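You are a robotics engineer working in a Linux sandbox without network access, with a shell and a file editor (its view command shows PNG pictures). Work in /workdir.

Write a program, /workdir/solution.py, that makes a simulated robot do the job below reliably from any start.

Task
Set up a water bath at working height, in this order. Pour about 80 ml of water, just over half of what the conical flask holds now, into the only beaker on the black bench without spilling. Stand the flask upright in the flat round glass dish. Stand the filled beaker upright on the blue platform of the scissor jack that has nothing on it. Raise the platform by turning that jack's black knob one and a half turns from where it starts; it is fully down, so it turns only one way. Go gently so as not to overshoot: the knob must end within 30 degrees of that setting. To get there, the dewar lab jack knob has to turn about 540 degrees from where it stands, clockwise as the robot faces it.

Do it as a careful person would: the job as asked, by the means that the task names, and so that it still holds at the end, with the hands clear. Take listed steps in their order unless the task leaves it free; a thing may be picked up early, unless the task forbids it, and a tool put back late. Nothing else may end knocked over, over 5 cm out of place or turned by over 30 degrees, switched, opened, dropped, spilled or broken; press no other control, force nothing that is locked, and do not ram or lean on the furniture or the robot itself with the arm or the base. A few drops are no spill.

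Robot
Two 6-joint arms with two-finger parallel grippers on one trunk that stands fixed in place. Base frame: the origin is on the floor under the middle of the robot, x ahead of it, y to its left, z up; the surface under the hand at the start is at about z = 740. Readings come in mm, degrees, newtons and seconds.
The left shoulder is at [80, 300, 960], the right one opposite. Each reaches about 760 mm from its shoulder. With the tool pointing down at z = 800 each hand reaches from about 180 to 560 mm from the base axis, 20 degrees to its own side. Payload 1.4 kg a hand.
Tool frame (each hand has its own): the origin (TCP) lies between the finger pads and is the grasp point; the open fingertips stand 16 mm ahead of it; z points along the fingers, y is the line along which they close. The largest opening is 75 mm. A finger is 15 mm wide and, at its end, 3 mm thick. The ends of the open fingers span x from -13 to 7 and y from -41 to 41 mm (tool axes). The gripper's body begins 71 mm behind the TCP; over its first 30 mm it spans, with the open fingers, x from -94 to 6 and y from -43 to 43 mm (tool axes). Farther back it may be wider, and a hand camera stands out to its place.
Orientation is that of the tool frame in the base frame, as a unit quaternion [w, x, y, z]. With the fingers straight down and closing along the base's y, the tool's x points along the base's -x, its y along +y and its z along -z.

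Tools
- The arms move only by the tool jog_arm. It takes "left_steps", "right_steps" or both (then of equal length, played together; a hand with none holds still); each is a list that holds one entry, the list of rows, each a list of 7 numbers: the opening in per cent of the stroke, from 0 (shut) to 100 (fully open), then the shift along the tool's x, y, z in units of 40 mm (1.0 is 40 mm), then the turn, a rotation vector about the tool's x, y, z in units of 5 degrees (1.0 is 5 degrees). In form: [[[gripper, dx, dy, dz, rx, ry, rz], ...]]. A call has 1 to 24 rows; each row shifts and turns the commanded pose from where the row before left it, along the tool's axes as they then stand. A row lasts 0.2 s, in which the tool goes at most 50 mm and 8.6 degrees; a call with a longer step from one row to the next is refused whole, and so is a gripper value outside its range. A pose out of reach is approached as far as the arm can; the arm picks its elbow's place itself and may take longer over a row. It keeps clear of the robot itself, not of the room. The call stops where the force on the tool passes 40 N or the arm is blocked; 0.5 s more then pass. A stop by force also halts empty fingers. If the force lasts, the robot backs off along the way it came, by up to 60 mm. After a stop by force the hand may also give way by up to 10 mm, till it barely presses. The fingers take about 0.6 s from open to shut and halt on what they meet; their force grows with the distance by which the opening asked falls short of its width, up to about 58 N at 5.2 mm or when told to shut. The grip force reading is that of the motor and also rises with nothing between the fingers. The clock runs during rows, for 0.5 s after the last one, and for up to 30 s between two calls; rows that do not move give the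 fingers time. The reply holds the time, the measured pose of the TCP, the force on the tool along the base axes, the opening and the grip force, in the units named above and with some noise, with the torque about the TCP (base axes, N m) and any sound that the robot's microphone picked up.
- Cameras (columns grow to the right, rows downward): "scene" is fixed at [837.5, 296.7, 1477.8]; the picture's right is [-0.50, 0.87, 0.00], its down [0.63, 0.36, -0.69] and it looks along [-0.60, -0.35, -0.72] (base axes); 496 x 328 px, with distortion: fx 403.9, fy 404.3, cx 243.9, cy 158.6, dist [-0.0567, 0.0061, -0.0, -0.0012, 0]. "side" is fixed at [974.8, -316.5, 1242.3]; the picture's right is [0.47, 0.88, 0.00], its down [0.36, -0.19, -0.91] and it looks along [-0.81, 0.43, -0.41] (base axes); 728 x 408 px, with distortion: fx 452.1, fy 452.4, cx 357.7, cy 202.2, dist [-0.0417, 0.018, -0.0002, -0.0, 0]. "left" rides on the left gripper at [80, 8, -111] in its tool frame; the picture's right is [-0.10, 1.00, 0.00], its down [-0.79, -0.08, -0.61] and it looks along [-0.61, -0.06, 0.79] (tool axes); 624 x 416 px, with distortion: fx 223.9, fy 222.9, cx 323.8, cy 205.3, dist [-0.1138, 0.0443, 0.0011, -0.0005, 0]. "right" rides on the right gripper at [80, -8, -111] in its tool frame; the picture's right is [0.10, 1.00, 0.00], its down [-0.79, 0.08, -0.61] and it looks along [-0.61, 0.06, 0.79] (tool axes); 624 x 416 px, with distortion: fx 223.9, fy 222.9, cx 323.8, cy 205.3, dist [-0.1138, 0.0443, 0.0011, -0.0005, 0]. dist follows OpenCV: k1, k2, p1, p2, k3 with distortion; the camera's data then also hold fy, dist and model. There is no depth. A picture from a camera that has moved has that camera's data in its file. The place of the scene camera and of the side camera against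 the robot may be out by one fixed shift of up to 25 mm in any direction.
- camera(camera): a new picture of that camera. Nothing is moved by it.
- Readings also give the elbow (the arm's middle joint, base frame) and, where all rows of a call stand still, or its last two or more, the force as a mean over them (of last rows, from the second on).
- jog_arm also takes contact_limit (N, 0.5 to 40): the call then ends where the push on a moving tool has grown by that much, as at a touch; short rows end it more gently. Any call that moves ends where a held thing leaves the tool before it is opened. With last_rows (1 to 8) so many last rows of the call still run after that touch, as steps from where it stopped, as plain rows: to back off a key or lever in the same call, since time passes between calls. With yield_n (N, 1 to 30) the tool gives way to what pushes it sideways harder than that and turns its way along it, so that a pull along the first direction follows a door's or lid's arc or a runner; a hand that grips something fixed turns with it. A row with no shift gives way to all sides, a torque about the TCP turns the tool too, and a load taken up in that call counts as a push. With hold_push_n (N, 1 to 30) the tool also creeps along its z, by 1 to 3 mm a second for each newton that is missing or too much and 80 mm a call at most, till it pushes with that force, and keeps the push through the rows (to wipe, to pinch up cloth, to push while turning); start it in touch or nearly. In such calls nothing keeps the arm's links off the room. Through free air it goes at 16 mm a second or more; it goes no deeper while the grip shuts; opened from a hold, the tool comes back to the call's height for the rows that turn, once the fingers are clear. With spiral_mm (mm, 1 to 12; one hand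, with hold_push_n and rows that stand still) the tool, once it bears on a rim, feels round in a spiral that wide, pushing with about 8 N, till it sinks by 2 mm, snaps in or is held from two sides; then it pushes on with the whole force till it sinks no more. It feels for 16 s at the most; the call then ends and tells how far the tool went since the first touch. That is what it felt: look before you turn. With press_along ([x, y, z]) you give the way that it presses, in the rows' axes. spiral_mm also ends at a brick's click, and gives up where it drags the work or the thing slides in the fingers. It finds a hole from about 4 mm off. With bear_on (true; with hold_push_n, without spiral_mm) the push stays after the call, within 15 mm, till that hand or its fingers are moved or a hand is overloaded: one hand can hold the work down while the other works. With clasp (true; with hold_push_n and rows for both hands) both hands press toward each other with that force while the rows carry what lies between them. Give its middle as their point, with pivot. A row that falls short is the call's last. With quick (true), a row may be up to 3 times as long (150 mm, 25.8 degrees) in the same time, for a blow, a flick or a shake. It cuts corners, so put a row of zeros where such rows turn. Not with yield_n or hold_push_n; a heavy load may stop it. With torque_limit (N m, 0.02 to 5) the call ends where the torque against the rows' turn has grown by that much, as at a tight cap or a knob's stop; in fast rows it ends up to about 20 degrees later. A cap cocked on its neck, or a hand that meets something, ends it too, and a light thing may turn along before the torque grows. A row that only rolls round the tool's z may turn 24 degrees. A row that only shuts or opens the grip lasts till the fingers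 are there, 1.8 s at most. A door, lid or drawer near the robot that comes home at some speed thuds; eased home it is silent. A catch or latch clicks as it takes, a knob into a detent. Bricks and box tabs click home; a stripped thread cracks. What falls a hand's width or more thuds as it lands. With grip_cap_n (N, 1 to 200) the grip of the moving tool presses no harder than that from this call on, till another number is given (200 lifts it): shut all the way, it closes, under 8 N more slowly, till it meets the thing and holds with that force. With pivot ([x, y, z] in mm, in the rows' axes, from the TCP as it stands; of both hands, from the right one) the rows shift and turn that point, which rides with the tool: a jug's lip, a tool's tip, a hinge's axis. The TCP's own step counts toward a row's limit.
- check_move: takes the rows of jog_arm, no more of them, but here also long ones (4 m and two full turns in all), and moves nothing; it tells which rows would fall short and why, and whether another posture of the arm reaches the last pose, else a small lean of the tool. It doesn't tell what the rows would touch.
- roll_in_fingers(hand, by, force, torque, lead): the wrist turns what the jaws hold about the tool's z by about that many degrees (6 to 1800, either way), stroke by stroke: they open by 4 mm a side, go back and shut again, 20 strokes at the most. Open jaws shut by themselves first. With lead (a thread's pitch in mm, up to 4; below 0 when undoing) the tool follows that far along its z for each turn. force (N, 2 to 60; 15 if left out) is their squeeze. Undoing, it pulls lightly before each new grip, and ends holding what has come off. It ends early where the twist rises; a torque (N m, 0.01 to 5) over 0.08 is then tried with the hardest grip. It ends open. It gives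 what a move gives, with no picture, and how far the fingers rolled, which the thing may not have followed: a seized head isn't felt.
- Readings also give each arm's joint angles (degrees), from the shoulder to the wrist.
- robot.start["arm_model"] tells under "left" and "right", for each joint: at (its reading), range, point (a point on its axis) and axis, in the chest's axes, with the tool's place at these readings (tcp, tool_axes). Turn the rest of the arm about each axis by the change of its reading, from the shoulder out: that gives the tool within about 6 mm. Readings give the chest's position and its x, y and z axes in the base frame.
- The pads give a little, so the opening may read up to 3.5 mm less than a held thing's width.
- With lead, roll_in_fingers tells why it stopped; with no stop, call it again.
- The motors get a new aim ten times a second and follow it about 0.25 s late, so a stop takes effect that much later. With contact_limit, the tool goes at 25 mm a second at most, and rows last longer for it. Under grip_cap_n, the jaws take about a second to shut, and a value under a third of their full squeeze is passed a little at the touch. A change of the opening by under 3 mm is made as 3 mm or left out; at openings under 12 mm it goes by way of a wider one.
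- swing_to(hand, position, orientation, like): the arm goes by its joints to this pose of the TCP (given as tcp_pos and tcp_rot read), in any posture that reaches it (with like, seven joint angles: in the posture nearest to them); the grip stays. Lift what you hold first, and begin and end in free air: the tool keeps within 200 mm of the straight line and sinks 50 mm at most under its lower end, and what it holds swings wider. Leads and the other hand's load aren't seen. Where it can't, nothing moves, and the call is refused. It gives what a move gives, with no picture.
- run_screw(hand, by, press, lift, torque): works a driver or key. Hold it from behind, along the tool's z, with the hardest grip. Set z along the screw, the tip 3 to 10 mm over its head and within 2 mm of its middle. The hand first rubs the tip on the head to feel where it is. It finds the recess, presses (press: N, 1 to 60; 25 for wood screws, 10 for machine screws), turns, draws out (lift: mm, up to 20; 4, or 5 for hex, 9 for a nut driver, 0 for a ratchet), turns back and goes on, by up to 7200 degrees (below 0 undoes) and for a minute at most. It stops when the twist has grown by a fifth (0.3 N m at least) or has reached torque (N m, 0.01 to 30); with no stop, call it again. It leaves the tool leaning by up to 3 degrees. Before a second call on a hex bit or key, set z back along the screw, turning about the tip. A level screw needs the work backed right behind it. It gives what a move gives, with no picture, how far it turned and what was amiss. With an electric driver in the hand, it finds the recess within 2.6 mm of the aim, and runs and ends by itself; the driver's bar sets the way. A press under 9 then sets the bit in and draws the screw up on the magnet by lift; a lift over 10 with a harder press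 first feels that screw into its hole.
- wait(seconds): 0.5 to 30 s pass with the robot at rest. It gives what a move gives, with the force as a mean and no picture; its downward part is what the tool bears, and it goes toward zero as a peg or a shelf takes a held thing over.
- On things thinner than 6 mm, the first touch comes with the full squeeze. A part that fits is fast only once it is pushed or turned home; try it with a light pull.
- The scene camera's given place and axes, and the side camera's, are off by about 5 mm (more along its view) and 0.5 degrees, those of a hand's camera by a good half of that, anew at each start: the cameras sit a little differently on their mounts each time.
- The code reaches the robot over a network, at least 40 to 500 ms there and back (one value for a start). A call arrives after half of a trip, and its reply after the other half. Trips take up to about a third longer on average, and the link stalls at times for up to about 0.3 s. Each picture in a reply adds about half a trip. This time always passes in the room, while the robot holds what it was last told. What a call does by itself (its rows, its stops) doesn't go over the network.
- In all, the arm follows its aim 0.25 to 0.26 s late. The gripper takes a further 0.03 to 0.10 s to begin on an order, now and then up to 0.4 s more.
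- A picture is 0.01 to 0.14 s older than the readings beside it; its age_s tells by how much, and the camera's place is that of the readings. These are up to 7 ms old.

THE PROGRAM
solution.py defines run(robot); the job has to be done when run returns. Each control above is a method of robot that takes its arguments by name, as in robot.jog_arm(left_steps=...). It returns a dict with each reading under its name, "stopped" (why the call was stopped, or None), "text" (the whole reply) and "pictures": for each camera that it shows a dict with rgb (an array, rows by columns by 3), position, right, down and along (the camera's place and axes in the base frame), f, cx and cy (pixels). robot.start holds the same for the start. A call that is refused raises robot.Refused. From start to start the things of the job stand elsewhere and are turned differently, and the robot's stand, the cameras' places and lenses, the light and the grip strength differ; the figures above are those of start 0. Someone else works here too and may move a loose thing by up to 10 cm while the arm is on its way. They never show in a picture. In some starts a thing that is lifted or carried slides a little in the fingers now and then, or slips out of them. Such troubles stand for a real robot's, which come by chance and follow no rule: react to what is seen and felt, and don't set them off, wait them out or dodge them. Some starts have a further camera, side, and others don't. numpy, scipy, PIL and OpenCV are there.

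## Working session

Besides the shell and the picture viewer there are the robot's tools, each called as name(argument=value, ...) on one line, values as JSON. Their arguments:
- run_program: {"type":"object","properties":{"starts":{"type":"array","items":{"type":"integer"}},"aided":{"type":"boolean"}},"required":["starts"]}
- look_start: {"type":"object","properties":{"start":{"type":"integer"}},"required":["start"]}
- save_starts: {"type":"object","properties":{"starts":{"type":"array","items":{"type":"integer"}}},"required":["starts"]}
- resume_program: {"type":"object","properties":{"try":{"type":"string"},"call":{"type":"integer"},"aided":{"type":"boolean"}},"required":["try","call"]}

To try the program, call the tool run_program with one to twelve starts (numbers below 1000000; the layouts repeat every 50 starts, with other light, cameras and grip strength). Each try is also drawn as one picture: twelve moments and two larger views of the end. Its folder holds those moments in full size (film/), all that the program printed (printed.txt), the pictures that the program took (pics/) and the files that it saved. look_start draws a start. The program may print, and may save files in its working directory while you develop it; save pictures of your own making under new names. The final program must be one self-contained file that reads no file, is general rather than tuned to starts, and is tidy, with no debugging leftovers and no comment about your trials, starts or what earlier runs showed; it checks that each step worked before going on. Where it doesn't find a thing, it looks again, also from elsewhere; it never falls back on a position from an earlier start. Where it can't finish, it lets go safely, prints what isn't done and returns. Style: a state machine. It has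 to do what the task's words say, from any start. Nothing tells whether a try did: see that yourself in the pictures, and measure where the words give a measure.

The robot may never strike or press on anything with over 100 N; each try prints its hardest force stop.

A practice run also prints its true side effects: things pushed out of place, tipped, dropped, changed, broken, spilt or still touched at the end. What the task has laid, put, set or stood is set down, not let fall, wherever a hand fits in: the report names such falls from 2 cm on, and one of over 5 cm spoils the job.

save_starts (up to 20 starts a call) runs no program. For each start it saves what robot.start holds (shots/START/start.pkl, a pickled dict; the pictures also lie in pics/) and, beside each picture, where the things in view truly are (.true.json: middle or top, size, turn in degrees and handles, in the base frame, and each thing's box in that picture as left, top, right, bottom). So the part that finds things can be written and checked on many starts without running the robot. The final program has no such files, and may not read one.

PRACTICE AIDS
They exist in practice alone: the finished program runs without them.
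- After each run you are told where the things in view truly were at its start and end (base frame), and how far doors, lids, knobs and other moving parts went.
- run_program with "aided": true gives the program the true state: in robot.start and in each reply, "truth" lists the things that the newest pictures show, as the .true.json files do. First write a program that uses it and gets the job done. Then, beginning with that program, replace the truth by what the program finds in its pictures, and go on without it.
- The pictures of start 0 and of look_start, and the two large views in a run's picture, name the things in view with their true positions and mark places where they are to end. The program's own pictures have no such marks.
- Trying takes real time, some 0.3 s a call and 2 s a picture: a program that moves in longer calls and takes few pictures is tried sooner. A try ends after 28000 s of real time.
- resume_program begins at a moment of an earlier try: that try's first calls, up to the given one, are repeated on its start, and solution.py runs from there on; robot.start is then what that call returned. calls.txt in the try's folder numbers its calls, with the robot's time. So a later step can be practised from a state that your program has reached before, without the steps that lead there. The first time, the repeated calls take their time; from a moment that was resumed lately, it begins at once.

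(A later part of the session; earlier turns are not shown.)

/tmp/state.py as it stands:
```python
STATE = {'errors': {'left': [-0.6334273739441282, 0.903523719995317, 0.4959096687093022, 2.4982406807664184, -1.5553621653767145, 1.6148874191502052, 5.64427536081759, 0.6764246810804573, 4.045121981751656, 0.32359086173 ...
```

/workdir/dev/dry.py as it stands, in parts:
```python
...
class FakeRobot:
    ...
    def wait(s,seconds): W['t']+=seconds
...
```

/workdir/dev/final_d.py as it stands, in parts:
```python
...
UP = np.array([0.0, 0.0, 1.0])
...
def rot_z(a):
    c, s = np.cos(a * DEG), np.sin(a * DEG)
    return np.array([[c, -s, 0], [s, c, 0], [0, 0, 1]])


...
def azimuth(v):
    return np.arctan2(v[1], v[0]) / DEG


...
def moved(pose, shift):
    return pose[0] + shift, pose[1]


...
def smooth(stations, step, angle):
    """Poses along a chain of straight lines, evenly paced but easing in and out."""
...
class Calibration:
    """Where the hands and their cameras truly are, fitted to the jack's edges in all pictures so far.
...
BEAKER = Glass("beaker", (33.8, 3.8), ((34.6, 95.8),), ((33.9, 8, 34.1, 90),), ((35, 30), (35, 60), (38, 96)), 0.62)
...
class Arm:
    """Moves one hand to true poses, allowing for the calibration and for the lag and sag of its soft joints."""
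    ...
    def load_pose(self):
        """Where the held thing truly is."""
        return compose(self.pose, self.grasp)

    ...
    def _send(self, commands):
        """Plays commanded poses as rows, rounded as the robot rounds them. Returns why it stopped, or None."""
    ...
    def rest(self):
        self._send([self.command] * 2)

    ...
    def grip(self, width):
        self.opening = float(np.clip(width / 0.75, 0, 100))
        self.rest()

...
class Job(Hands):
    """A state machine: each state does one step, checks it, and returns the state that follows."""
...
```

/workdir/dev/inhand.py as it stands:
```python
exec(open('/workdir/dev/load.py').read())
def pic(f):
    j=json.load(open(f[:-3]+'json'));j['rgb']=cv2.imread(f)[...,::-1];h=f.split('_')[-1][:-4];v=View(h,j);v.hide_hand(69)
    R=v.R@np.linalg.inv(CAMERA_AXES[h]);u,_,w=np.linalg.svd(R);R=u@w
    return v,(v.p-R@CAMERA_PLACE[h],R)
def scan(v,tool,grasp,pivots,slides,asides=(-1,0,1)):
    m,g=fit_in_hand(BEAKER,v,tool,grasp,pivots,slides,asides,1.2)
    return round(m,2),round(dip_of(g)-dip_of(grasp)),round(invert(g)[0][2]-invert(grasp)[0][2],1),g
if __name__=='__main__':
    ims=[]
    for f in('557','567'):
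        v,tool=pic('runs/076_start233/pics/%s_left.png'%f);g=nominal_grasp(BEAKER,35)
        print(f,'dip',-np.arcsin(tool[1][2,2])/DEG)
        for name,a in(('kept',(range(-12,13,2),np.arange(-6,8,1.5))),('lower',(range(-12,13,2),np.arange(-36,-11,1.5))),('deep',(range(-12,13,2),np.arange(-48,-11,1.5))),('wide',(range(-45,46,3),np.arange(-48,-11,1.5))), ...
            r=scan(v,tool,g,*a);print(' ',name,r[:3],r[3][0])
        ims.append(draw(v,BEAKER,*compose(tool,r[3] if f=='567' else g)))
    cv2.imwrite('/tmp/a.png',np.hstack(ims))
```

View /tmp/pics.png

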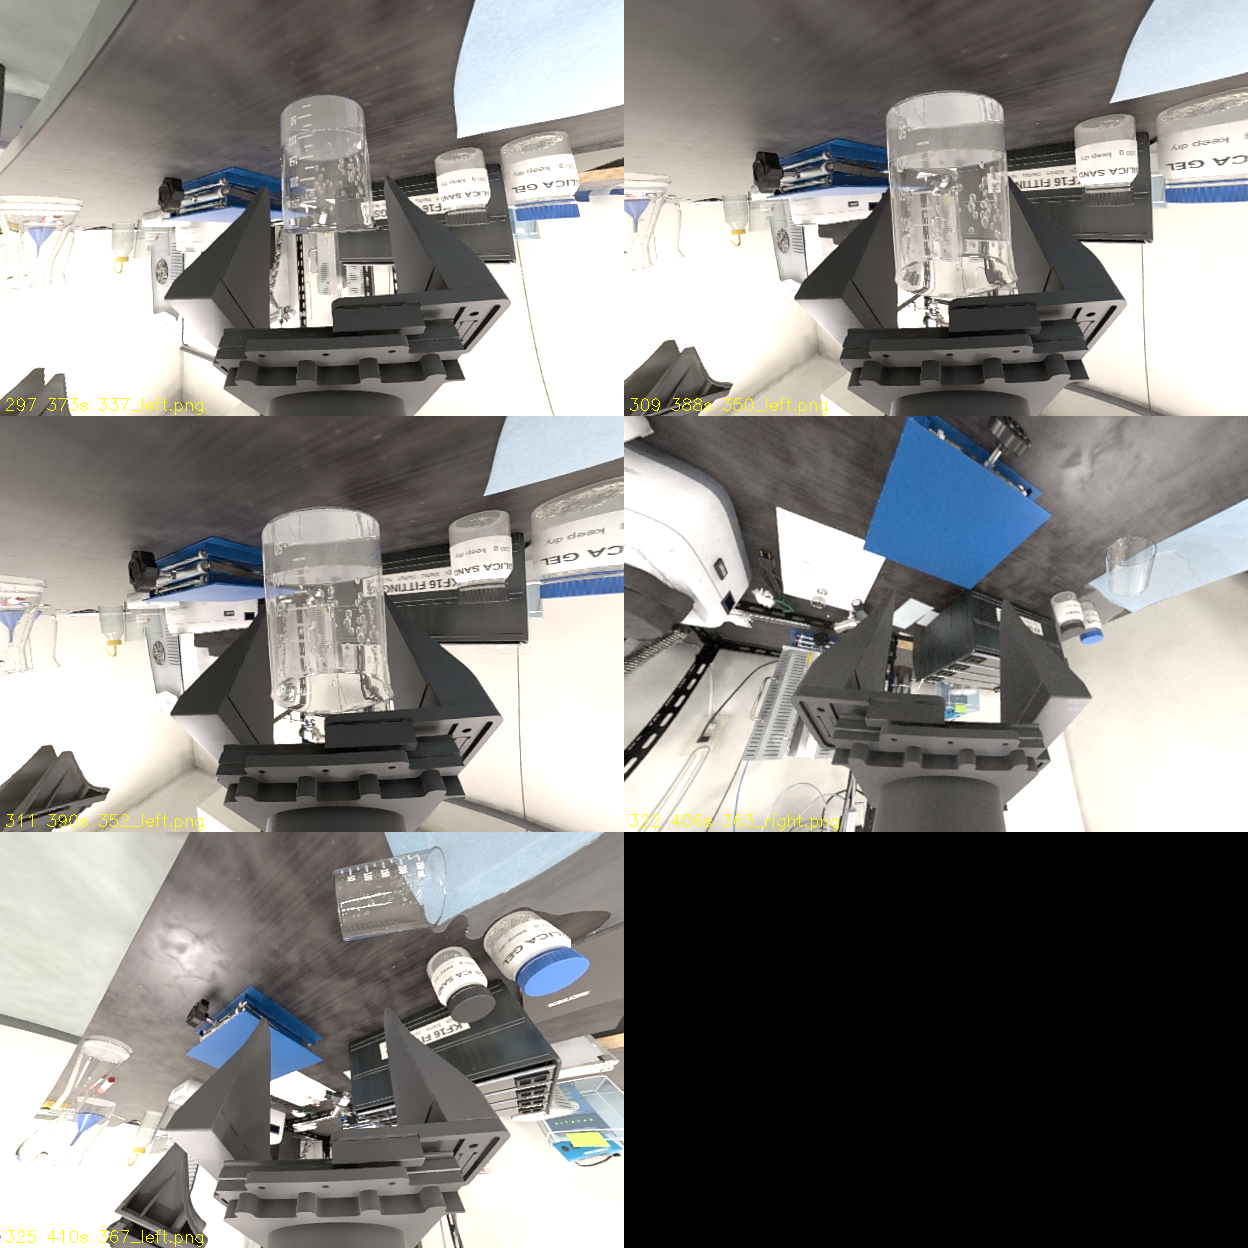

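```bash
cd /workdir && cat dev/e19.sh dev/e19.py dev/recal.py; sed -n 296,316p runs/079_start258/calls.txt; ls runs | tail -22
```

```text
#!/bin/bash
cd /workdir; (cat src/p[1-9]*.py; echo "DH, SQ, YAW = $1, $2, $3"; cat dev/e19.py) > solution.py; python3 -m py_compile solution.py


def run(robot):
    a = Arm(robot, 'left', Calibration())
    last = [robot.start]
    read = a.read
    def keep(r): last[0] = r; read(r)
    a.read = keep
    def beaker():
        r = robot.camera(camera='scene')
        return [(t['centre'], t.get('tilt'), t['yaw']) for t in r.get('truth', []) if t['name'] == 'lab beaker']
    p, R = a.command
    print('VARIANT', DH, SQ, YAW, 'az', round(azimuth(R[:, 2])), p, beaker())
    if DH or YAW:
        a._send(smooth([a.command, (p + DH * UP, rot_z(YAW) @ R)], 6, 3))
    a.grip(0); w = a.width
    if SQ: a.grip(w - SQ)
    print('width', w, a.width, last[0]['left_gripper_force'])
    p, R = a.command
    stop = a._send(smooth([a.command, moved(a.command, 38 * UP)], 8, 5)); a.rest()
    print('lifted', a.width, beaker())
    top = (p + 94 * UP, R); goal = (top[0] + np.array([70., -175, 0]), rot_z(-22) @ R)
    path = smooth([a.command, top, goal], 14, 3)
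    for k in range(0, len(path), 3):
        stop = stop or a._send(path[k:k + 3])
        if stop: break
    print(k, stop, a.reading[0], a.width, beaker())
    robot.wait(seconds=1); print('RESULT', beaker())
exec(open('/workdir/dev/inhand.py').read().split("if __name__")[0])
F=sorted((f for f in glob.glob('runs/076_start233/pics/*.png') if '/000_' not in f),key=lambda f:int(f.split('/')[-1].split('_')[0]))
cal=Calibration(Jack(530,0,0))
def load(f):
    v,tool=pic(f);v.joints=inverse(v.name,tool);return v,tool
for f in F[:6]+['runs/076_start233/pics/545_left.png']:
    v,tool=load(f);n=len(cal.views);cal.add(v,1.3 if sum(w.name==v.name for w in cal.views)<2 else .5);print(f[-13:],len(cal.views)-n)
place,m=BEAKER.search([v],plan_grid((500,175,BENCH),60,3.0,BENCH).reshape(-1,3));print(place,m,cal.jack.origin,cal.jack.yaw)
open('/tmp/state.py','w').write('STATE = %r\n'%dict(errors={h:e.tolist() for h,e in cal.errors.items()},jack=[*cal.jack.origin[:2].tolist(),float(cal.jack.yaw)],beaker=place.tolist()))
296 373.3 s jog_arm
297 373.3 s camera
298 375.4 s jog_arm
299 376.3 s jog_arm
300 377.3 s jog_arm
301 379.7 s jog_arm
302 380.6 s jog_arm
303 381.6 s jog_arm
304 382.8 s jog_arm
305 383.7 s jog_arm
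306 385.3 s jog_arm
307 387.2 s jog_arm
308 388.2 s jog_arm
309 388.3 s camera
310 389.6 s jog_arm
311 389.6 s camera
312 391.5 s jog_arm
313 392.4 s jog_arm
314 394.0 s jog_arm
315 395.2 s jog_arm
316 397.9 s jog_arm
076_start228
076_start229
076_start230
076_start231
076_start232
076_start233
076_start234
076_start235
077_start233
078_start233
079_start248
079_start249
079_start250
079_start251
079_start252
079_start253
079_start254
079_start255
079_start256
079_start257
079_start258
079_start259
```

```bash
cd /workdir && cat > dev/e21.py <<'E'


def run(robot):
    a = Arm(robot, 'left', Calibration())
    last = [robot.start]
    read = a.read
    def keep(r): last[0] = r; read(r)
    a.read = keep
    def beaker():
        r = robot.camera(camera='scene')
        return [(t['centre'], t.get('tilt'), t['yaw']) for t in r.get('truth', []) if t['name'] == 'lab beaker']
    p, R = a.command
    w = a.width
    a.grip(w - SQ)
    print('SQ', SQ, 'az', round(azimuth(R[:, 2])), 'width', w, a.width, last[0]['left_gripper_force'])
    stop = a._send(smooth([a.command, moved(a.command, 38 * UP)], 8, 5)); a.rest()
    print('lifted', a.width, beaker())
    top = (p + 94 * UP, R); goal = (top[0] + np.array([70., -175, 0]), rot_z(-22) @ R)
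    path = smooth([a.command, top, goal], 14, 3)
    for k in range(0, len(path), 3):
        stop = stop or a._send(path[k:k + 3])
        if stop: break
    print(k, stop, a.reading[0], a.width, beaker())
    robot.wait(seconds=1); print('RESULT', beaker())
E
cat > dev/e21.sh <<'E'
#!/bin/bash
cd /workdir; (cat src/p[1-9]*.py; echo "SQ = $1"; cat dev/e21.py) > solution.py; python3 -m py_compile solution.py
E
chmod +x dev/e21.sh; dev/e21.sh 1.0
```

```text
(no output)
```

resume_program(try="079_start258", call=304, aided=true)

```text
start 258: the program ran to its end; ended at 392 s after 9 calls; force stops 0; side effects: none; picture: runs/080_start258/film.png
truly, at the start (base frame, mm): conical flask middle [636.0, -239.0, 812.0], turned 84.0 degrees; lab beaker middle [450.0, 273.0, 787.0], turned -84.0 degrees; petri dish middle [382.0, -312.0, 747.0], turned 124.0 degrees; dewar lab jack top top [580.0, 0.0, 796.0], turned -90.0 degrees; dewar lab jack knob middle [483.0, 0.0, 768.0], turned to -0.0 degrees (shut 0.0, open 5040.0); wiping cloth middle [457.0, 478.0, 741.0], its own corners [[334.0, 604.0, 741.0], [330.0, 365.0, 741.0], [571.0, 358.0, 741.0], [576.0, 597.0, 741.0]], 100% lying open; lid middle [640.0, 360.0, 829.0], turned -90.0 degrees; silica sand jar middle [640.0, 360.0, 786.0], turned -90.0 degrees; soapy water tray middle [628.0, -400.0, 761.0], turned -90.0 degrees; lid middle [640.0, 440.0, 829.0], turned -90.0 degrees; lab thermometer middle [360.0, -550.0, 745.0], turned -90.0 degrees; silica gel jar middle [640.0, 440.0, 786.0], turned -90.0 degrees; marker pen middle [430.0, -600.0, 749.0], turned -90.0 degrees; dewar lab jack thrust collar middle [490.0, 0.0, 768.0], slid to -0.0 (shut -2.0, open 70.0); front organiser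 lid middle [747.0, 277.0, 896.0], turned to -0.0 degrees (shut 0.0, open 100.0); dewar lab jack lower inner arm middle [536.0, 0.0, 764.0], turned to -0.0 degrees (shut -2.0, open 62.0)
truly, at the end (base frame, mm): conical flask middle [382.0, -312.0, 824.0], turned 86.0 degrees; lab beaker middle [441.0, 257.0, 787.0], turned -85.0 degrees; petri dish middle [382.0, -311.0, 747.0], turned 124.0 degrees; dewar lab jack top top [580.0, 0.0, 796.0], turned -90.0 degrees; dewar lab jack knob middle [483.0, 0.0, 768.0], turned to -0.0 degrees (shut 0.0, open 5040.0); lid middle [640.0, 360.0, 829.0], turned -90.0 degrees; silica sand jar middle [640.0, 360.0, 786.0], turned -90.0 degrees; wiping cloth middle [457.0, 478.0, 741.0], its own corners [[334.0, 604.0, 741.0], [330.0, 365.0, 741.0], [571.0, 358.0, 741.0], [576.0, 597.0, 741.0]], 100% lying open; lid middle [640.0, 440.0, 829.0], turned -90.0 degrees; dewar lab jack thrust collar middle [490.0, 0.0, 768.0], slid to -0.0 (shut -2.0, open 70.0); silica gel jar middle [640.0, 440.0, 786.0], turned -90.0 degrees; dewar lab jack upper inner arm middle [548.0, 0.0, 779.0], turned to -0.0 degrees (shut -2.0, open 62.0); dewar lab jack lower inner arm middle [536.0, 0.0, 764.0], turned to -0.0 degrees (shut -2.0, open 62.0); dewar lab jack platform middle [580.0, 0.0, 793.0], slid to -0.0 (shut 0.0, open 126.0); front organiser lid middle [747.0, 277.0, 896.0], turned to -0.0 degrees (shut 0.0, open 100.0); dewar lab jack middle [580.0, 0.0, 748.0], turned -90.0 degrees
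truly, parts that move: dewar lab jack knob turns from 0 (shut) to 5040 (open) degrees: -0 at the start, -0 to -0 on the way, -0 at the end; dewar lab jack thrust collar slides from -2 (shut) to 70 (open) mm: -0 at the start, -0 to -0 on the way, -0 at the end; front organiser lid turns from 0 (shut) to 100 (open) degrees: -0 at the start, -0 to -0 on the way, -0 at the end; dewar lab jack lower inner arm turns from -2 (shut) to 62 (open) degrees: -0 at the start, -0 to -0 on the way, -0 at the end; dewar lab jack upper inner arm turns from -2 (shut) to 62 (open) degrees: -0 at the start, -0 to -0 on the way, -0 at the end; dewar lab jack platform slides from 0 (shut) to 126 (open) mm: -0 at the start, -0 to -0 on the way, -0 at the end; dewar lab jack upper outer arm turns from -2 (shut) to 62 (open) degrees: -0 at the start, -0 to -0 on the way, -0 at the end; dewar lab jack lower outer arm turns from -2 (shut) to 62 (open) degrees: -0 at the start, -0 to -0 on the way, -0 at the end
SQ 1.0 az -27 width 69.5 70.0 13.0
lifted 70.0 [([437.0, 257.0, 807.0], 4, -85.0)]
3 stopped in row 3 (left hand): the held thing left the tool; the commanded pose is now the measured one [445.  256.2 878.5] 67.5 [([441.0, 257.0, 787.0], 0, -85.0)]
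RESULT [([441.0, 257.0, 787.0], 0, -85.0)]
```

```bash
cd /workdir && dev/e21.sh 3.2
```

```text
(no output)
```

resume_program(try="079_start258", call=304, aided=true)

```text
start 258: the program ran to its end; ended at 397 s after 14 calls; force stops 0; side effects: beaker a is still touched; picture: runs/081_start258/film.png
truly, at the start (base frame, mm): conical flask middle [636.0, -239.0, 812.0], turned 84.0 degrees; lab beaker middle [450.0, 273.0, 787.0], turned -84.0 degrees; petri dish middle [382.0, -312.0, 747.0], turned 124.0 degrees; dewar lab jack top top [580.0, 0.0, 796.0], turned -90.0 degrees; dewar lab jack knob middle [483.0, 0.0, 768.0], turned to -0.0 degrees (shut 0.0, open 5040.0); wiping cloth middle [457.0, 478.0, 741.0], its own corners [[334.0, 604.0, 741.0], [330.0, 365.0, 741.0], [571.0, 358.0, 741.0], [576.0, 597.0, 741.0]], 100% lying open; lid middle [640.0, 360.0, 829.0], turned -90.0 degrees; silica sand jar middle [640.0, 360.0, 786.0], turned -90.0 degrees; soapy water tray middle [628.0, -400.0, 761.0], turned -90.0 degrees; lid middle [640.0, 440.0, 829.0], turned -90.0 degrees; lab thermometer middle [360.0, -550.0, 745.0], turned -90.0 degrees; silica gel jar middle [640.0, 440.0, 786.0], turned -90.0 degrees; marker pen middle [430.0, -600.0, 749.0], turned -90.0 degrees; dewar lab jack thrust collar middle [490.0, 0.0, 768.0], slid to -0.0 (shut -2.0, open 70.0); front organiser lid middle [747.0, 277.0, 896.0], turned to -0.0 degrees (shut 0.0, open 100.0); dewar lab jack lower inner arm middle [536.0, 0.0, 764.0], turned to -0.0 degrees (shut -2.0, open 62.0)
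truly, at the end (base frame, mm): conical flask middle [382.0, -312.0, 824.0], turned 86.0 degrees; lab beaker middle [514.0, 90.0, 862.0], turned -108.0 degrees; petri dish middle [382.0, -311.0, 747.0], turned 124.0 degrees; dewar lab jack top top [580.0, 0.0, 796.0], turned -90.0 degrees; dewar lab jack knob middle [483.0, 0.0, 768.0], turned to -0.0 degrees (shut 0.0, open 5040.0); dewar lab jack upper inner arm middle [548.0, 0.0, 779.0], turned to -0.0 degrees (shut -2.0, open 62.0); dewar lab jack platform middle [580.0, 0.0, 793.0], slid to -0.0 (shut 0.0, open 126.0); dewar lab jack thrust collar middle [490.0, 0.0, 768.0], slid to -0.0 (shut -2.0, open 70.0); dewar lab jack lower inner arm middle [536.0, 0.0, 764.0], turned to -0.0 degrees (shut -2.0, open 62.0); dewar lab jack upper outer arm middle [612.0, 0.0, 779.0], turned to -0.0 degrees (shut -2.0, open 62.0); dewar lab jack middle [580.0, 0.0, 748.0], turned -90.0 degrees; dewar lab jack lower outer arm middle [624.0, 0.0, 764.0], turned to -0.0 degrees (shut -2.0, open 62.0); lid middle [640.0, 360.0, 829.0], turned -90.0 degrees; front organiser lid middle [747.0, 277.0, 896.0], turned to -0.0 degrees (shut 0.0, open 100.0); silica sand jar middle [640.0, 360.0, 786.0], turned -90.0 degrees; second organiser lid middle [804.0, 277.0, 896.0], turned to -0.0 degrees (shut 0.0, open 100.0)
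truly, parts that move: dewar lab jack knob turns from 0 (shut) to 5040 (open) degrees: -0 at the start, -0 to -0 on the way, -0 at the end; dewar lab jack thrust collar slides from -2 (shut) to 70 (open) mm: -0 at the start, -0 to -0 on the way, -0 at the end; front organiser lid turns from 0 (shut) to 100 (open) degrees: -0 at the start, -0 to -0 on the way, -0 at the end; dewar lab jack lower inner arm turns from -2 (shut) to 62 (open) degrees: -0 at the start, -0 to -0 on the way, -0 at the end; dewar lab jack upper inner arm turns from -2 (shut) to 62 (open) degrees: -0 at the start, -0 to -0 on the way, -0 at the end; dewar lab jack platform slides from 0 (shut) to 126 (open) mm: -0 at the start, -0 to -0 on the way, -0 at the end; dewar lab jack upper outer arm turns from -2 (shut) to 62 (open) degrees: -0 at the start, -0 to -0 on the way, -0 at the end; dewar lab jack lower outer arm turns from -2 (shut) to 62 (open) degrees: -0 at the start, -0 to -0 on the way, -0 at the end
SQ 3.2 az -27 width 69.5 69.7 29.3
lifted 69.7 [([438.0, 257.0, 807.0], 4, -85.0)]
18 None [511.8  88.3 875.7] 69.7 [([514.0, 90.0, 862.0], 3, -108.0)]
RESULT [([514.0, 90.0, 862.0], 3, -108.0)]
```

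```bash
cd /workdir && python3 - <<'E'
s=open('dev/e21.py').read()
s=s.replace("""    p, R = a.command
    w = a.width
    a.grip(w - SQ)
""","""    if DH:
        a.grip(75); a._send(smooth([a.command, moved(a.command, DH * UP)], 6, 3)); a.grip(0)
    p, R = a.command
    w = a.width
    if SQ: a.grip(w - SQ)
""").replace("p + 94 * UP","p + 102 * UP").replace("print('SQ', SQ,","print('DH', DH, 'SQ', SQ,")
open('dev/e21.py','w').write(s)
E
sed -i 's/echo "SQ = $1"/echo "SQ, DH = $1, ${2:-0}"/' dev/e21.sh; dev/e21.sh 3.2 0; grep -n "^BEAKER\|^FLASK\|^DISH" -A3 src/p3_glass.py | head -30
```

```text
92:FLASK = Glass("flask", (41.3, 4.3), ((17, 145),), ((41.2, 6, 20.5, 86), (15.7, 106, 16.2, 139)),
93-              ((42, 30), (35, 60), (28, 100), (19, 146)), 0.8)
94:BEAKER = Glass("beaker", (33.8, 3.8), ((34.6, 95.8),), ((33.9, 8, 34.1, 90),), ((35, 30), (35, 60), (38, 96)), 0.62)
95:DISH = Glass("dish", (43.2, 3), ((43, 2.5), (43.2, 15)), (), ((45, 15),), 0.56)
96-HELD_FLASK = Glass("flask", FLASK.foot, ((17.3, 144.5), (17.3, 145.5), (17.3, 146.5)), FLASK.walls, FLASK.posts, 0.8)
97:FLASK_LIP = Glass("flask", None, ((17.3, 144.5), (17.3, 146)), (), FLASK.posts, 0.18)
98-FAR_LIP = Glass("flask", None, ((17, 145),), (), FLASK.posts, 0.15, span=(120, 250))
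99-
100-
```

resume_program(try="079_start258", call=304, aided=true)

```text
start 258: the program ran to its end; ended at 398 s after 15 calls; force stops 0; side effects: beaker a is still touched; picture: runs/082_start258/film.png
truly, at the start (base frame, mm): conical flask middle [636.0, -239.0, 812.0], turned 84.0 degrees; lab beaker middle [450.0, 273.0, 787.0], turned -84.0 degrees; petri dish middle [382.0, -312.0, 747.0], turned 124.0 degrees; dewar lab jack top top [580.0, 0.0, 796.0], turned -90.0 degrees; dewar lab jack knob middle [483.0, 0.0, 768.0], turned to -0.0 degrees (shut 0.0, open 5040.0); wiping cloth middle [457.0, 478.0, 741.0], its own corners [[334.0, 604.0, 741.0], [330.0, 365.0, 741.0], [571.0, 358.0, 741.0], [576.0, 597.0, 741.0]], 100% lying open; lid middle [640.0, 360.0, 829.0], turned -90.0 degrees; silica sand jar middle [640.0, 360.0, 786.0], turned -90.0 degrees; soapy water tray middle [628.0, -400.0, 761.0], turned -90.0 degrees; lid middle [640.0, 440.0, 829.0], turned -90.0 degrees; lab thermometer middle [360.0, -550.0, 745.0], turned -90.0 degrees; silica gel jar middle [640.0, 440.0, 786.0], turned -90.0 degrees; marker pen middle [430.0, -600.0, 749.0], turned -90.0 degrees; dewar lab jack thrust collar middle [490.0, 0.0, 768.0], slid to -0.0 (shut -2.0, open 70.0); front organiser lid middle [747.0, 277.0, 896.0], turned to -0.0 degrees (shut 0.0, open 100.0); dewar lab jack lower inner arm middle [536.0, 0.0, 764.0], turned to -0.0 degrees (shut -2.0, open 62.0)
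truly, at the end (base frame, mm): conical flask middle [382.0, -312.0, 824.0], turned 86.0 degrees; lab beaker middle [514.0, 89.0, 874.0], turned -106.0 degrees; petri dish middle [382.0, -311.0, 747.0], turned 124.0 degrees; dewar lab jack top top [580.0, 0.0, 796.0], turned -90.0 degrees; dewar lab jack knob middle [483.0, 0.0, 768.0], turned to -0.0 degrees (shut 0.0, open 5040.0); dewar lab jack upper inner arm middle [548.0, 0.0, 779.0], turned to -0.0 degrees (shut -2.0, open 62.0); dewar lab jack platform middle [580.0, 0.0, 793.0], slid to -0.0 (shut 0.0, open 126.0); dewar lab jack thrust collar middle [490.0, 0.0, 768.0], slid to -0.0 (shut -2.0, open 70.0); dewar lab jack lower inner arm middle [536.0, 0.0, 764.0], turned to -0.0 degrees (shut -2.0, open 62.0); dewar lab jack upper outer arm middle [612.0, 0.0, 779.0], turned to -0.0 degrees (shut -2.0, open 62.0); dewar lab jack middle [580.0, 0.0, 748.0], turned -90.0 degrees; dewar lab jack lower outer arm middle [624.0, 0.0, 764.0], turned to -0.0 degrees (shut -2.0, open 62.0); front organiser lid middle [747.0, 277.0, 896.0], turned to -0.0 degrees (shut 0.0, open 100.0); lid middle [640.0, 360.0, 829.0], turned -90.0 degrees; silica sand jar middle [640.0, 360.0, 786.0], turned -90.0 degrees; second organiser lid middle [804.0, 277.0, 896.0], turned to -0.0 degrees (shut 0.0, open 100.0)
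truly, parts that move: dewar lab jack knob turns from 0 (shut) to 5040 (open) degrees: -0 at the start, -0 to -0 on the way, -0 at the end; dewar lab jack thrust collar slides from -2 (shut) to 70 (open) mm: -0 at the start, -0 to -0 on the way, -0 at the end; front organiser lid turns from 0 (shut) to 100 (open) degrees: -0 at the start, -0 to -0 on the way, -0 at the end; dewar lab jack lower inner arm turns from -2 (shut) to 62 (open) degrees: -0 at the start, -0 to -0 on the way, -0 at the end; dewar lab jack upper inner arm turns from -2 (shut) to 62 (open) degrees: -0 at the start, -0 to -0 on the way, -0 at the end; dewar lab jack platform slides from 0 (shut) to 126 (open) mm: -0 at the start, -0 to -0 on the way, -0 at the end; dewar lab jack upper outer arm turns from -2 (shut) to 62 (open) degrees: -0 at the start, -0 to -0 on the way, -0 at the end; dewar lab jack lower outer arm turns from -2 (shut) to 62 (open) degrees: -0 at the start, -0 to -0 on the way, -0 at the end
DH 0 SQ 3.2 az -27 width 69.5 69.7 29.3
lifted 69.7 [([437.0, 257.0, 807.0], 4, -85.0)]
21 None [511.6  87.5 883.6] 69.7 [([514.0, 89.0, 874.0], 3, -106.0)]
RESULT [([514.0, 89.0, 874.0], 3, -106.0)]
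```

```bash
cd /workdir && dev/e21.sh 1.4 0
```

```text
(no output)
```

resume_program(try="079_start258", call=304, aided=true)

```text
start 258: the program ran to its end; ended at 398 s after 15 calls; force stops 0; side effects: beaker a is still touched; picture: runs/083_start258/film.png
truly, at the start (base frame, mm): conical flask middle [636.0, -239.0, 812.0], turned 84.0 degrees; lab beaker middle [450.0, 273.0, 787.0], turned -84.0 degrees; petri dish middle [382.0, -312.0, 747.0], turned 124.0 degrees; dewar lab jack top top [580.0, 0.0, 796.0], turned -90.0 degrees; dewar lab jack knob middle [483.0, 0.0, 768.0], turned to -0.0 degrees (shut 0.0, open 5040.0); wiping cloth middle [457.0, 478.0, 741.0], its own corners [[334.0, 604.0, 741.0], [330.0, 365.0, 741.0], [571.0, 358.0, 741.0], [576.0, 597.0, 741.0]], 100% lying open; lid middle [640.0, 360.0, 829.0], turned -90.0 degrees; silica sand jar middle [640.0, 360.0, 786.0], turned -90.0 degrees; soapy water tray middle [628.0, -400.0, 761.0], turned -90.0 degrees; lid middle [640.0, 440.0, 829.0], turned -90.0 degrees; lab thermometer middle [360.0, -550.0, 745.0], turned -90.0 degrees; silica gel jar middle [640.0, 440.0, 786.0], turned -90.0 degrees; marker pen middle [430.0, -600.0, 749.0], turned -90.0 degrees; dewar lab jack thrust collar middle [490.0, 0.0, 768.0], slid to -0.0 (shut -2.0, open 70.0); front organiser lid middle [747.0, 277.0, 896.0], turned to -0.0 degrees (shut 0.0, open 100.0); dewar lab jack lower inner arm middle [536.0, 0.0, 764.0], turned to -0.0 degrees (shut -2.0, open 62.0)
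truly, at the end (base frame, mm): conical flask middle [382.0, -312.0, 824.0], turned 86.0 degrees; lab beaker middle [514.0, 90.0, 874.0], turned -106.0 degrees; petri dish middle [382.0, -311.0, 747.0], turned 124.0 degrees; dewar lab jack top top [580.0, 0.0, 796.0], turned -90.0 degrees; dewar lab jack knob middle [483.0, 0.0, 768.0], turned to -0.0 degrees (shut 0.0, open 5040.0); dewar lab jack upper inner arm middle [548.0, 0.0, 779.0], turned to -0.0 degrees (shut -2.0, open 62.0); dewar lab jack platform middle [580.0, 0.0, 793.0], slid to -0.0 (shut 0.0, open 126.0); dewar lab jack thrust collar middle [490.0, 0.0, 768.0], slid to -0.0 (shut -2.0, open 70.0); dewar lab jack lower inner arm middle [536.0, 0.0, 764.0], turned to -0.0 degrees (shut -2.0, open 62.0); dewar lab jack upper outer arm middle [612.0, 0.0, 779.0], turned to -0.0 degrees (shut -2.0, open 62.0); dewar lab jack middle [580.0, 0.0, 748.0], turned -90.0 degrees; dewar lab jack lower outer arm middle [624.0, 0.0, 764.0], turned to -0.0 degrees (shut -2.0, open 62.0); front organiser lid middle [747.0, 277.0, 896.0], turned to -0.0 degrees (shut 0.0, open 100.0); lid middle [640.0, 360.0, 829.0], turned -90.0 degrees; silica sand jar middle [640.0, 360.0, 786.0], turned -90.0 degrees; second organiser lid middle [804.0, 277.0, 896.0], turned to -0.0 degrees (shut 0.0, open 100.0)
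truly, parts that move: dewar lab jack knob turns from 0 (shut) to 5040 (open) degrees: -0 at the start, -0 to -0 on the way, -0 at the end; dewar lab jack thrust collar slides from -2 (shut) to 70 (open) mm: -0 at the start, -0 to -0 on the way, -0 at the end; front organiser lid turns from 0 (shut) to 100 (open) degrees: -0 at the start, -0 to -0 on the way, -0 at the end; dewar lab jack lower inner arm turns from -2 (shut) to 62 (open) degrees: -0 at the start, -0 to -0 on the way, -0 at the end; dewar lab jack upper inner arm turns from -2 (shut) to 62 (open) degrees: -0 at the start, -0 to -0 on the way, -0 at the end; dewar lab jack platform slides from 0 (shut) to 126 (open) mm: -0 at the start, -0 to -0 on the way, -0 at the end; dewar lab jack upper outer arm turns from -2 (shut) to 62 (open) degrees: -0 at the start, -0 to -0 on the way, -0 at the end; dewar lab jack lower outer arm turns from -2 (shut) to 62 (open) degrees: -0 at the start, -0 to -0 on the way, -0 at the end
DH 0 SQ 1.4 az -27 width 69.5 70.0 13.0
lifted 70.0 [([437.0, 257.0, 807.0], 4, -85.0)]
21 None [511.7  87.8 884. ] 70.0 [([514.0, 90.0, 874.0], 3, -106.0)]
RESULT [([514.0, 90.0, 874.0], 3, -106.0)]
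```

```bash
cd /workdir && grep -c "" /dev/null; for f in runs/0{46,54,57,58,64,65,72,76,79}_*/printed.txt; do n=$(grep -c "beaker has slid\|beaker has slipped\|left arm was stopped.*left the tool\|beaker is not seen" $f); [ "$n" -gt 0 ] && echo "$f $(grep "beaker has slid\|beaker has slipped\|left the tool\|beaker is not seen" $f | cut -c10-45 | tr '\n' '|')"; done; cat dev/log.py; cat dev/trace.py | head -70
```

```text
0
runs/046_start164/printed.txt the left arm was stopped: stopped in|
runs/054_start168/printed.txt the right arm was stopped: stopped i|the right arm was stopped: stopped i|the beaker has slid in the fingers|
runs/054_start173/printed.txt the beaker has slid in the fingers|
runs/057_start181/printed.txt the left arm was stopped: stopped in|
runs/065_start202/printed.txt the beaker has slid in the fingers|the beaker has slid in the fingers|
runs/072_start213/printed.txt the beaker has slid in the fingers|the left arm was stopped: stopped in|
runs/072_start215/printed.txt the beaker has slid in the fingers|
runs/072_start219/printed.txt the beaker is not seen on the platfo|the beaker has slid in the fingers|
runs/076_start229/printed.txt the beaker has slid in the fingers|
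runs/076_start233/printed.txt the beaker has slid in the fingers|the beaker is not seen on the platfo|
runs/079_start248/printed.txt the left arm was stopped: stopped in|
runs/079_start258/printed.txt the left arm was stopped: stopped in|
runs/079_start259/printed.txt the beaker has slid in the fingers|
def run(robot):
    job=JOB[0]=Job(Spy(robot))
    try: job.run()
    finally: finish(job)
import traceback,functools
TRACE=[];JOB=[None]
def tr(*a): TRACE.append('  '*TAG[0].count('/')+'%.0f '%LAST[0].get('time_s',0)+' '.join(map(str,a)))
def tv(name,key):
    for r in [LAST[0]]+QLOG[::-1][:30]:
        for t in r.get('truth') or []:
            if t['name']==name: return t.get(key)
def traced(cls,name,show=True):
    f=getattr(cls,name)
    @functools.wraps(f)
    def g(self,*a,**k):
        old=TAG[0];TAG[0]=(old+'/' if old else '')+name
        try:
            r=f(self,*a,**k)
            if show: tr(name,[getattr(x,'name',x) for x in a if isinstance(x,(str,Glass,int))],'->',getattr(r,'__name__',r if not isinstance(r,View) else ''),note(self,name))
            return r
        except Exception as e:
            tr(name,'!!',repr(e));raise
        finally: TAG[0]=old
    setattr(cls,name,g)
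def note(job,name):
    if name=='read_knob': return 'KNOB sum %.1f truth %s'%(job.turned,tv('dewar lab jack knob','now'))
    if name=='survey': return {k.name:v.round(1).tolist() for k,v in job.places.items()}
    if name=='let_go': return [(n[:7],tv(n,'centre'),tv(n,'tilt')) for k,n in NAMES]
    if name in('take','check_grip'): return [(a.width,round(dip_of(a.grasp),1)) for a in job.arms.values() if a.thing]
    return ''
for n in 'prepare survey locate spot arrange pour fill put_flask_back stand_flask check_flask stand_beaker turn_knob take stand let_go read_knob plan_strokes check_grip recover free_hand withdraw seat_flask aim_at_dish touch_down lower check_beaker'.split(): traced(Job,n)
for n in 'find_jack plan_pour plan_watch carry stroke close_in tip_to'.split(): traced(Job,n,False)
_ml=LevelGauge.millilitres
def millilitres(s,v):
    r=_ml(s,v);a=JOB[0].arms[JOB[0].pourer];tr('ML %.1f floor %.2f tilt %.1f true %s'%(r,s.floor,np.arccos(a.load_pose[1][2,2])/DEG,tv('conical flask','tilt')));return r
LevelGauge.millilitres=millilitres
_fit=fit_in_hand
def fit_in_hand(thing,view,tool,grasp,*a):
    m,g=_fit(thing,view,tool,grasp,*a);tr('FIT',thing.name,'foot shift',((g[0]-grasp[0])@grasp[1]).round(1),'ddip %.1f m %.2f'%(dip_of(g)-dip_of(grasp),m),'true tilt',tv(dict(NAMES)[thing.name],'tilt'));return m,g
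_lp=lobe_phase
def lobe_phase(*a):
    r=_lp(*a);tr('lobes %.0f m %.2f'%r);return r
_fl=Glass.fit_lean
def fl(s,*a):
    r=_fl(s,*a);tr('LEAN m %.2f'%r[0],r[1],r[2],'true',tv('conical flask','tilt'));return r
Glass.fit_lean=fl
def finish(job):
    dump(job);open('trace.txt','w').write('\n'.join(TRACE)+'\n')
```

```bash
cd /workdir && cat > dev/e22.py <<'E'


def run(robot):
    global LIGHT_SQUEEZE
    LIGHT_SQUEEZE = 1.4
    job = Job(robot); del job.open_steps[3]
    force = {}
    for arm in job.arms.values():
        def read(reply, arm=arm, plain=arm.read):
            plain(reply); force[arm.hand] = reply[arm.hand + '_gripper_force']
            if 'left the tool' in (reply['stopped'] or ''):
                print('  out:', arm.thing.name, 'foot', arm.load_pose[0].round(), 'ml', round(job.poured))
        arm.read = read
    take = job.take
    def took(hand, thing, *a):
        try: take(hand, thing, *a)
        finally:
            if thing is BEAKER: print('  beaker taken', job.arms[hand].width, force[hand], 'N; ml', round(job.poured))
    job.take = took
    job.MOST_TROUBLES = 6
    job.run()
E
(cat src/p[1-9]*.py dev/e22.py) > solution.py; python3 -m py_compile solution.py
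```

```text
(no output)
```

run_program(starts=[168,173,181,202,213,219,229,233,248,258,259,164], aided=true)

```text
start 168: the program ran to its end; ended at 649 s after 363 calls; force stops 0; side effects: none; picture: runs/084_start168/film.png
truly, at the start (base frame, mm): conical flask middle [646.0, -244.0, 812.0], turned -149.0 degrees; lab beaker middle [389.0, 191.0, 787.0], turned 56.0 degrees; petri dish middle [438.0, -220.0, 747.0], turned 69.0 degrees; dewar lab jack top top [580.0, -50.0, 796.0], turned -90.0 degrees; dewar lab jack knob middle [483.0, -50.0, 768.0], turned to -0.0 degrees (shut 0.0, open 5040.0); wiping cloth middle [457.0, 428.0, 741.0], its own corners [[334.0, 554.0, 741.0], [330.0, 315.0, 741.0], [571.0, 308.0, 741.0], [576.0, 547.0, 741.0]], 100% lying open; lid middle [640.0, 310.0, 829.0], turned -90.0 degrees; lid middle [640.0, 390.0, 829.0], turned -90.0 degrees; silica sand jar middle [640.0, 310.0, 786.0], turned -90.0 degrees; silica gel jar middle [640.0, 390.0, 786.0], turned -90.0 degrees; dewar lab jack thrust collar middle [490.0, -50.0, 768.0], slid to -0.0 (shut -2.0, open 70.0); soapy water tray middle [628.0, -450.0, 761.0], turned -90.0 degrees; dewar lab jack lower inner arm middle [536.0, -50.0, 764.0], turned to -0.0 degrees (shut -2.0, open 62.0); dewar lab jack upper inner arm middle [548.0, -50.0, 779.0], turned to -0.0 degrees (shut -2.0, open 62.0); dewar lab jack platform middle [580.0, -50.0, 793.0], slid to -0.0 (shut 0.0, open 126.0); lab thermometer middle [360.0, -600.0, 745.0], turned -90.0 degrees
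truly, at the end (base frame, mm): conical flask middle [439.0, -221.0, 824.0], turned -156.0 degrees; lab beaker middle [583.0, -52.0, 843.0], turned 71.0 degrees; petri dish middle [439.0, -221.0, 747.0], turned 67.0 degrees; dewar lab jack top top [580.0, -50.0, 796.0], turned -90.0 degrees; dewar lab jack knob middle [483.0, -50.0, 768.0], turned to -0.0 degrees (shut 0.0, open 5040.0); lid middle [640.0, 310.0, 829.0], turned -90.0 degrees; lid middle [640.0, 390.0, 829.0], turned -90.0 degrees; wiping cloth middle [457.0, 428.0, 741.0], its own corners [[334.0, 554.0, 741.0], [330.0, 315.0, 741.0], [571.0, 308.0, 741.0], [576.0, 547.0, 741.0]], 100% lying open; silica sand jar middle [640.0, 310.0, 786.0], turned -90.0 degrees; silica gel jar middle [640.0, 390.0, 786.0], turned -90.0 degrees; front organiser lid middle [747.0, 227.0, 896.0], turned to -0.0 degrees (shut 0.0, open 100.0); soapy water tray middle [628.0, -450.0, 761.0], turned -90.0 degrees; lab thermometer middle [360.0, -600.0, 745.0], turned -90.0 degrees; slit foam collar middle [815.0, -436.0, 907.0]; dewar lab jack thrust collar middle [491.0, -50.0, 768.0], slid to -0.0 (shut -2.0, open 70.0)
truly, parts that move: dewar lab jack knob turns from 0 (shut) to 5040 (open) degrees: -0 at the start, -0 to -0 on the way, -0 at the end; dewar lab jack thrust collar slides from -2 (shut) to 70 (open) mm: -0 at the start, -0 to -0 on the way, -0 at the end; dewar lab jack lower inner arm turns from -2 (shut) to 62 (open) degrees: -0 at the start, -0 to -0 on the way, -0 at the end; dewar lab jack upper inner arm turns from -2 (shut) to 62 (open) degrees: -0 at the start, -0 to -0 on the way, -0 at the end; dewar lab jack platform slides from 0 (shut) to 126 (open) mm: -0 at the start, -0 to -0 on the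 way, -0 at the end; front organiser lid turns from 0 (shut) to 100 (open) degrees: -0 at the start, -0 to -0 on the way, -0 at the end; dewar lab jack upper outer arm turns from -2 (shut) to 62 (open) degrees: -0 at the start, -0 to -0 on the way, -0 at the end; dewar lab jack lower outer arm turns from -2 (shut) to 62 (open) degrees: -0 at the start, -0 to -0 on the way, -0 at the end
  out: flask foot [ 674. -250.  867.] ml 0
Trouble: the right arm was stopped: stopped in row 3 (right hand): the held thing left the tool; the commanded pose is now the measured one
  beaker taken 70.0 11.0 N; ml 83

start 173: the program ran to its end; ended at 540 s after 332 calls; force stops 0; side effects: none; picture: runs/084_start173/film.png
truly, at the start (base frame, mm): conical flask middle [572.0, -232.0, 812.0], turned -110.0 degrees; lab beaker middle [532.0, 180.0, 787.0], turned 45.0 degrees; petri dish middle [381.0, -172.0, 747.0], turned -157.0 degrees; dewar lab jack top top [530.0, 0.0, 796.0], turned -90.0 degrees; dewar lab jack knob middle [433.0, 0.0, 768.0], turned to -0.0 degrees (shut 0.0, open 5040.0); lid middle [590.0, 360.0, 829.0], turned -90.0 degrees; silica sand jar middle [590.0, 360.0, 786.0], turned -90.0 degrees; wiping cloth middle [407.0, 478.0, 741.0], its own corners [[284.0, 604.0, 741.0], [280.0, 365.0, 741.0], [521.0, 358.0, 741.0], [526.0, 597.0, 741.0]], 100% lying open; lid middle [590.0, 440.0, 829.0], turned -90.0 degrees; soapy water tray middle [578.0, -400.0, 761.0], turned -90.0 degrees; silica gel jar middle [590.0, 440.0, 786.0], turned -90.0 degrees; front organiser lid middle [697.0, 277.0, 896.0], turned to -0.0 degrees (shut 0.0, open 100.0); lab thermometer middle [310.0, -550.0, 745.0], turned -90.0 degrees; dewar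 lab jack thrust collar middle [440.0, 0.0, 768.0], slid to -0.0 (shut -2.0, open 70.0); marker pen middle [380.0, -600.0, 749.0], turned -90.0 degrees; dewar lab jack upper inner arm middle [498.0, 0.0, 779.0], turned to -0.0 degrees (shut -2.0, open 62.0)
truly, at the end (base frame, mm): conical flask middle [381.0, -172.0, 824.0], turned -64.0 degrees; lab beaker middle [531.0, -2.0, 843.0], turned 26.0 degrees; petri dish middle [381.0, -172.0, 747.0], turned -160.0 degrees; dewar lab jack top top [530.0, 0.0, 796.0], turned -90.0 degrees; dewar lab jack knob middle [433.0, 0.0, 768.0], turned to -0.0 degrees (shut 0.0, open 5040.0); lid middle [590.0, 360.0, 829.0], turned -90.0 degrees; lid middle [590.0, 440.0, 829.0], turned -90.0 degrees; front organiser lid middle [697.0, 277.0, 896.0], turned to -0.0 degrees (shut 0.0, open 100.0); wiping cloth middle [407.0, 478.0, 741.0], its own corners [[284.0, 604.0, 741.0], [280.0, 365.0, 741.0], [521.0, 358.0, 741.0], [526.0, 597.0, 741.0]], 100% lying open; soapy water tray middle [578.0, -400.0, 761.0], turned -90.0 degrees; second organiser lid middle [754.0, 277.0, 896.0], turned to -0.0 degrees (shut 0.0, open 100.0); slit foam collar middle [765.0, -386.0, 907.0]; foam pad middle [762.0, -384.0, 882.0]; ultrasonic cleaner lid middle [762.0, -396.0, 867.0], turned to -0.0 degrees (shut 0.0, open 100.0); lab thermometer middle [310.0, -550.0, 745.0], turned -90.0 degrees; marker pen middle [380.0, -600.0, 749.0], turned -90.0 degrees
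truly, parts that move: dewar lab jack knob turns from 0 (shut) to 5040 (open) degrees: -0 at the start, -0 to -0 on the way, -0 at the end; front organiser lid turns from 0 (shut) to 100 (open) degrees: -0 at the start, -0 to -0 on the way, -0 at the end; dewar lab jack thrust collar slides from -2 (shut) to 70 (open) mm: -0 at the start, -0 to -0 on the way, -0 at the end; dewar lab jack upper inner arm turns from -2 (shut) to 62 (open) degrees: -0 at the start, -0 to -0 on the way, -0 at the end; second organiser lid turns from 0 (shut) to 100 (open) degrees: -0 at the start, -0 to -0 on the way, -0 at the end; dewar lab jack platform slides from 0 (shut) to 126 (open) mm: -0 at the start, -0 to -0 on the way, -0 at the end; dewar lab jack lower inner arm turns from -2 (shut) to 62 (open) degrees: -0 at the start, -0 to -0 on the way, -0 at the end; dewar lab jack upper outer arm turns from -2 (shut) to 62 (open) degrees: -0 at the start, -0 to -0 on the way, -0 at the end
  beaker taken 69.5 15.7 N; ml 0
  beaker taken 69.2 13.0 N; ml 78

start 181: the program ran to its end; ended at 517 s after 409 calls; force stops 0; side effects: none; picture: runs/084_start181/film.png
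truly, at the start (base frame, mm): conical flask middle [419.0, -253.0, 812.0], turned 15.0 degrees; lab beaker middle [590.0, 184.0, 787.0], turned 108.0 degrees; petri dish middle [221.0, -98.0, 747.0], turned 16.0 degrees; dewar lab jack top top [516.0, -92.0, 796.0], turned -135.0 degrees; dewar lab jack knob middle [448.0, -23.0, 768.0], turned to -0.0 degrees (shut 0.0, open 5040.0); soapy water tray middle [267.0, -409.0, 761.0], turned -135.0 degrees; ultrasonic cleaner start key middle [467.0, -457.0, 815.0], slid to -0.0 (shut 0.0, open 2.0); foam pad middle [409.0, -528.0, 882.0]; slit foam collar middle [409.0, -532.0, 907.0]; ultrasonic cleaner lid middle [400.0, -536.0, 867.0], turned to -0.0 degrees (shut 0.0, open 100.0); ultrasonic cleaner middle [408.0, -541.0, 802.0], turned -136.0 degrees; spare lead plug middle [513.0, -453.0, 748.0], turned -135.0 degrees; dewar lab jack platform middle [516.0, -92.0, 793.0], slid to -0.0 (shut 0.0, open 126.0); dewar lab jack upper outer arm middle [539.0, -114.0, 779.0], turned to -0.0 degrees (shut -2.0, open 62.0); dewar lab jack upper inner arm middle [494.0, -70.0, 779.0], turned to -0.0 degrees (shut -2.0, open 62.0); dewar lab jack lower outer arm middle [547.0, -123.0, 764.0], turned to -0.0 degrees (shut -2.0, open 62.0)
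truly, at the end (base frame, mm): conical flask middle [221.0, -96.0, 824.0], turned 29.0 degrees; lab beaker middle [516.0, -96.0, 843.0], turned 74.0 degrees; petri dish middle [222.0, -96.0, 747.0], turned 15.0 degrees; dewar lab jack top top [516.0, -92.0, 796.0], turned -135.0 degrees; dewar lab jack knob middle [448.0, -23.0, 768.0], turned to -0.0 degrees (shut 0.0, open 5040.0); slit foam collar middle [409.0, -532.0, 907.0]; foam pad middle [409.0, -528.0, 882.0]; ultrasonic cleaner lid middle [400.0, -536.0, 867.0], turned to -0.0 degrees (shut 0.0, open 100.0); ultrasonic cleaner start key middle [467.0, -457.0, 815.0], slid to -0.0 (shut 0.0, open 2.0); ultrasonic cleaner middle [408.0, -541.0, 802.0], turned -136.0 degrees; spare lead plug middle [513.0, -453.0, 748.0], turned -135.0 degrees; soapy water tray middle [267.0, -409.0, 761.0], turned -135.0 degrees; lower rod holder bolt middle [556.0, -699.0, 1075.0], turned to 0.0 degrees (shut 0.0, open 360.0); method sheet middle [593.0, -375.0, 740.0], its own corners [[568.0, -219.0, 740.0], [438.0, -346.0, 740.0], [617.0, -530.0, 740.0], [748.0, -404.0, 740.0]], 100% lying open; lower rod holder middle [530.0, -725.0, 1078.0], slid to 0.0 (shut 0.0, open 170.0); dewar lab jack platform middle [516.0, -92.0, 793.0], slid to -0.0 (shut 0.0, open 126.0)
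truly, parts that move: dewar lab jack knob turns from 0 (shut) to 5040 (open) degrees: -0 at the start, -0 to -0 on the way, -0 at the end; ultrasonic cleaner start key slides from 0 (shut) to 2 (open) mm: -0 at the start, -0 to -0 on the way, -0 at the end; ultrasonic cleaner lid turns from 0 (shut) to 100 (open) degrees: -0 at the start, -0 to -0 on the way, -0 at the end; dewar lab jack platform slides from 0 (shut) to 126 (open) mm: -0 at the start, -0 to -0 on the way, -0 at the end; dewar lab jack upper outer arm turns from -2 (shut) to 62 (open) degrees: -0 at the start, -0 to -0 on the way, -0 at the end; dewar lab jack upper inner arm turns from -2 (shut) to 62 (open) degrees: -0 at the start, -0 to -0 on the way, -0 at the end; dewar lab jack lower outer arm turns from -2 (shut) to 62 (open) degrees: -0 at the start, -0 to -0 on the way, -0 at the end; dewar lab jack lower inner arm turns from -2 (shut) to 62 (open) degrees: -0 at the start, -0 to -0 on the way, -0 at the end
  beaker taken 69.8 13.0 N; ml 0
Trouble: the beaker has slid in the fingers
  beaker taken 69.7 13.0 N; ml 0
  beaker taken 69.8 12.4 N; ml 79

start 202: the program ran to its end; ended at 438 s after 308 calls; force stops 0; side effects: none; picture: runs/084_start202/film.png
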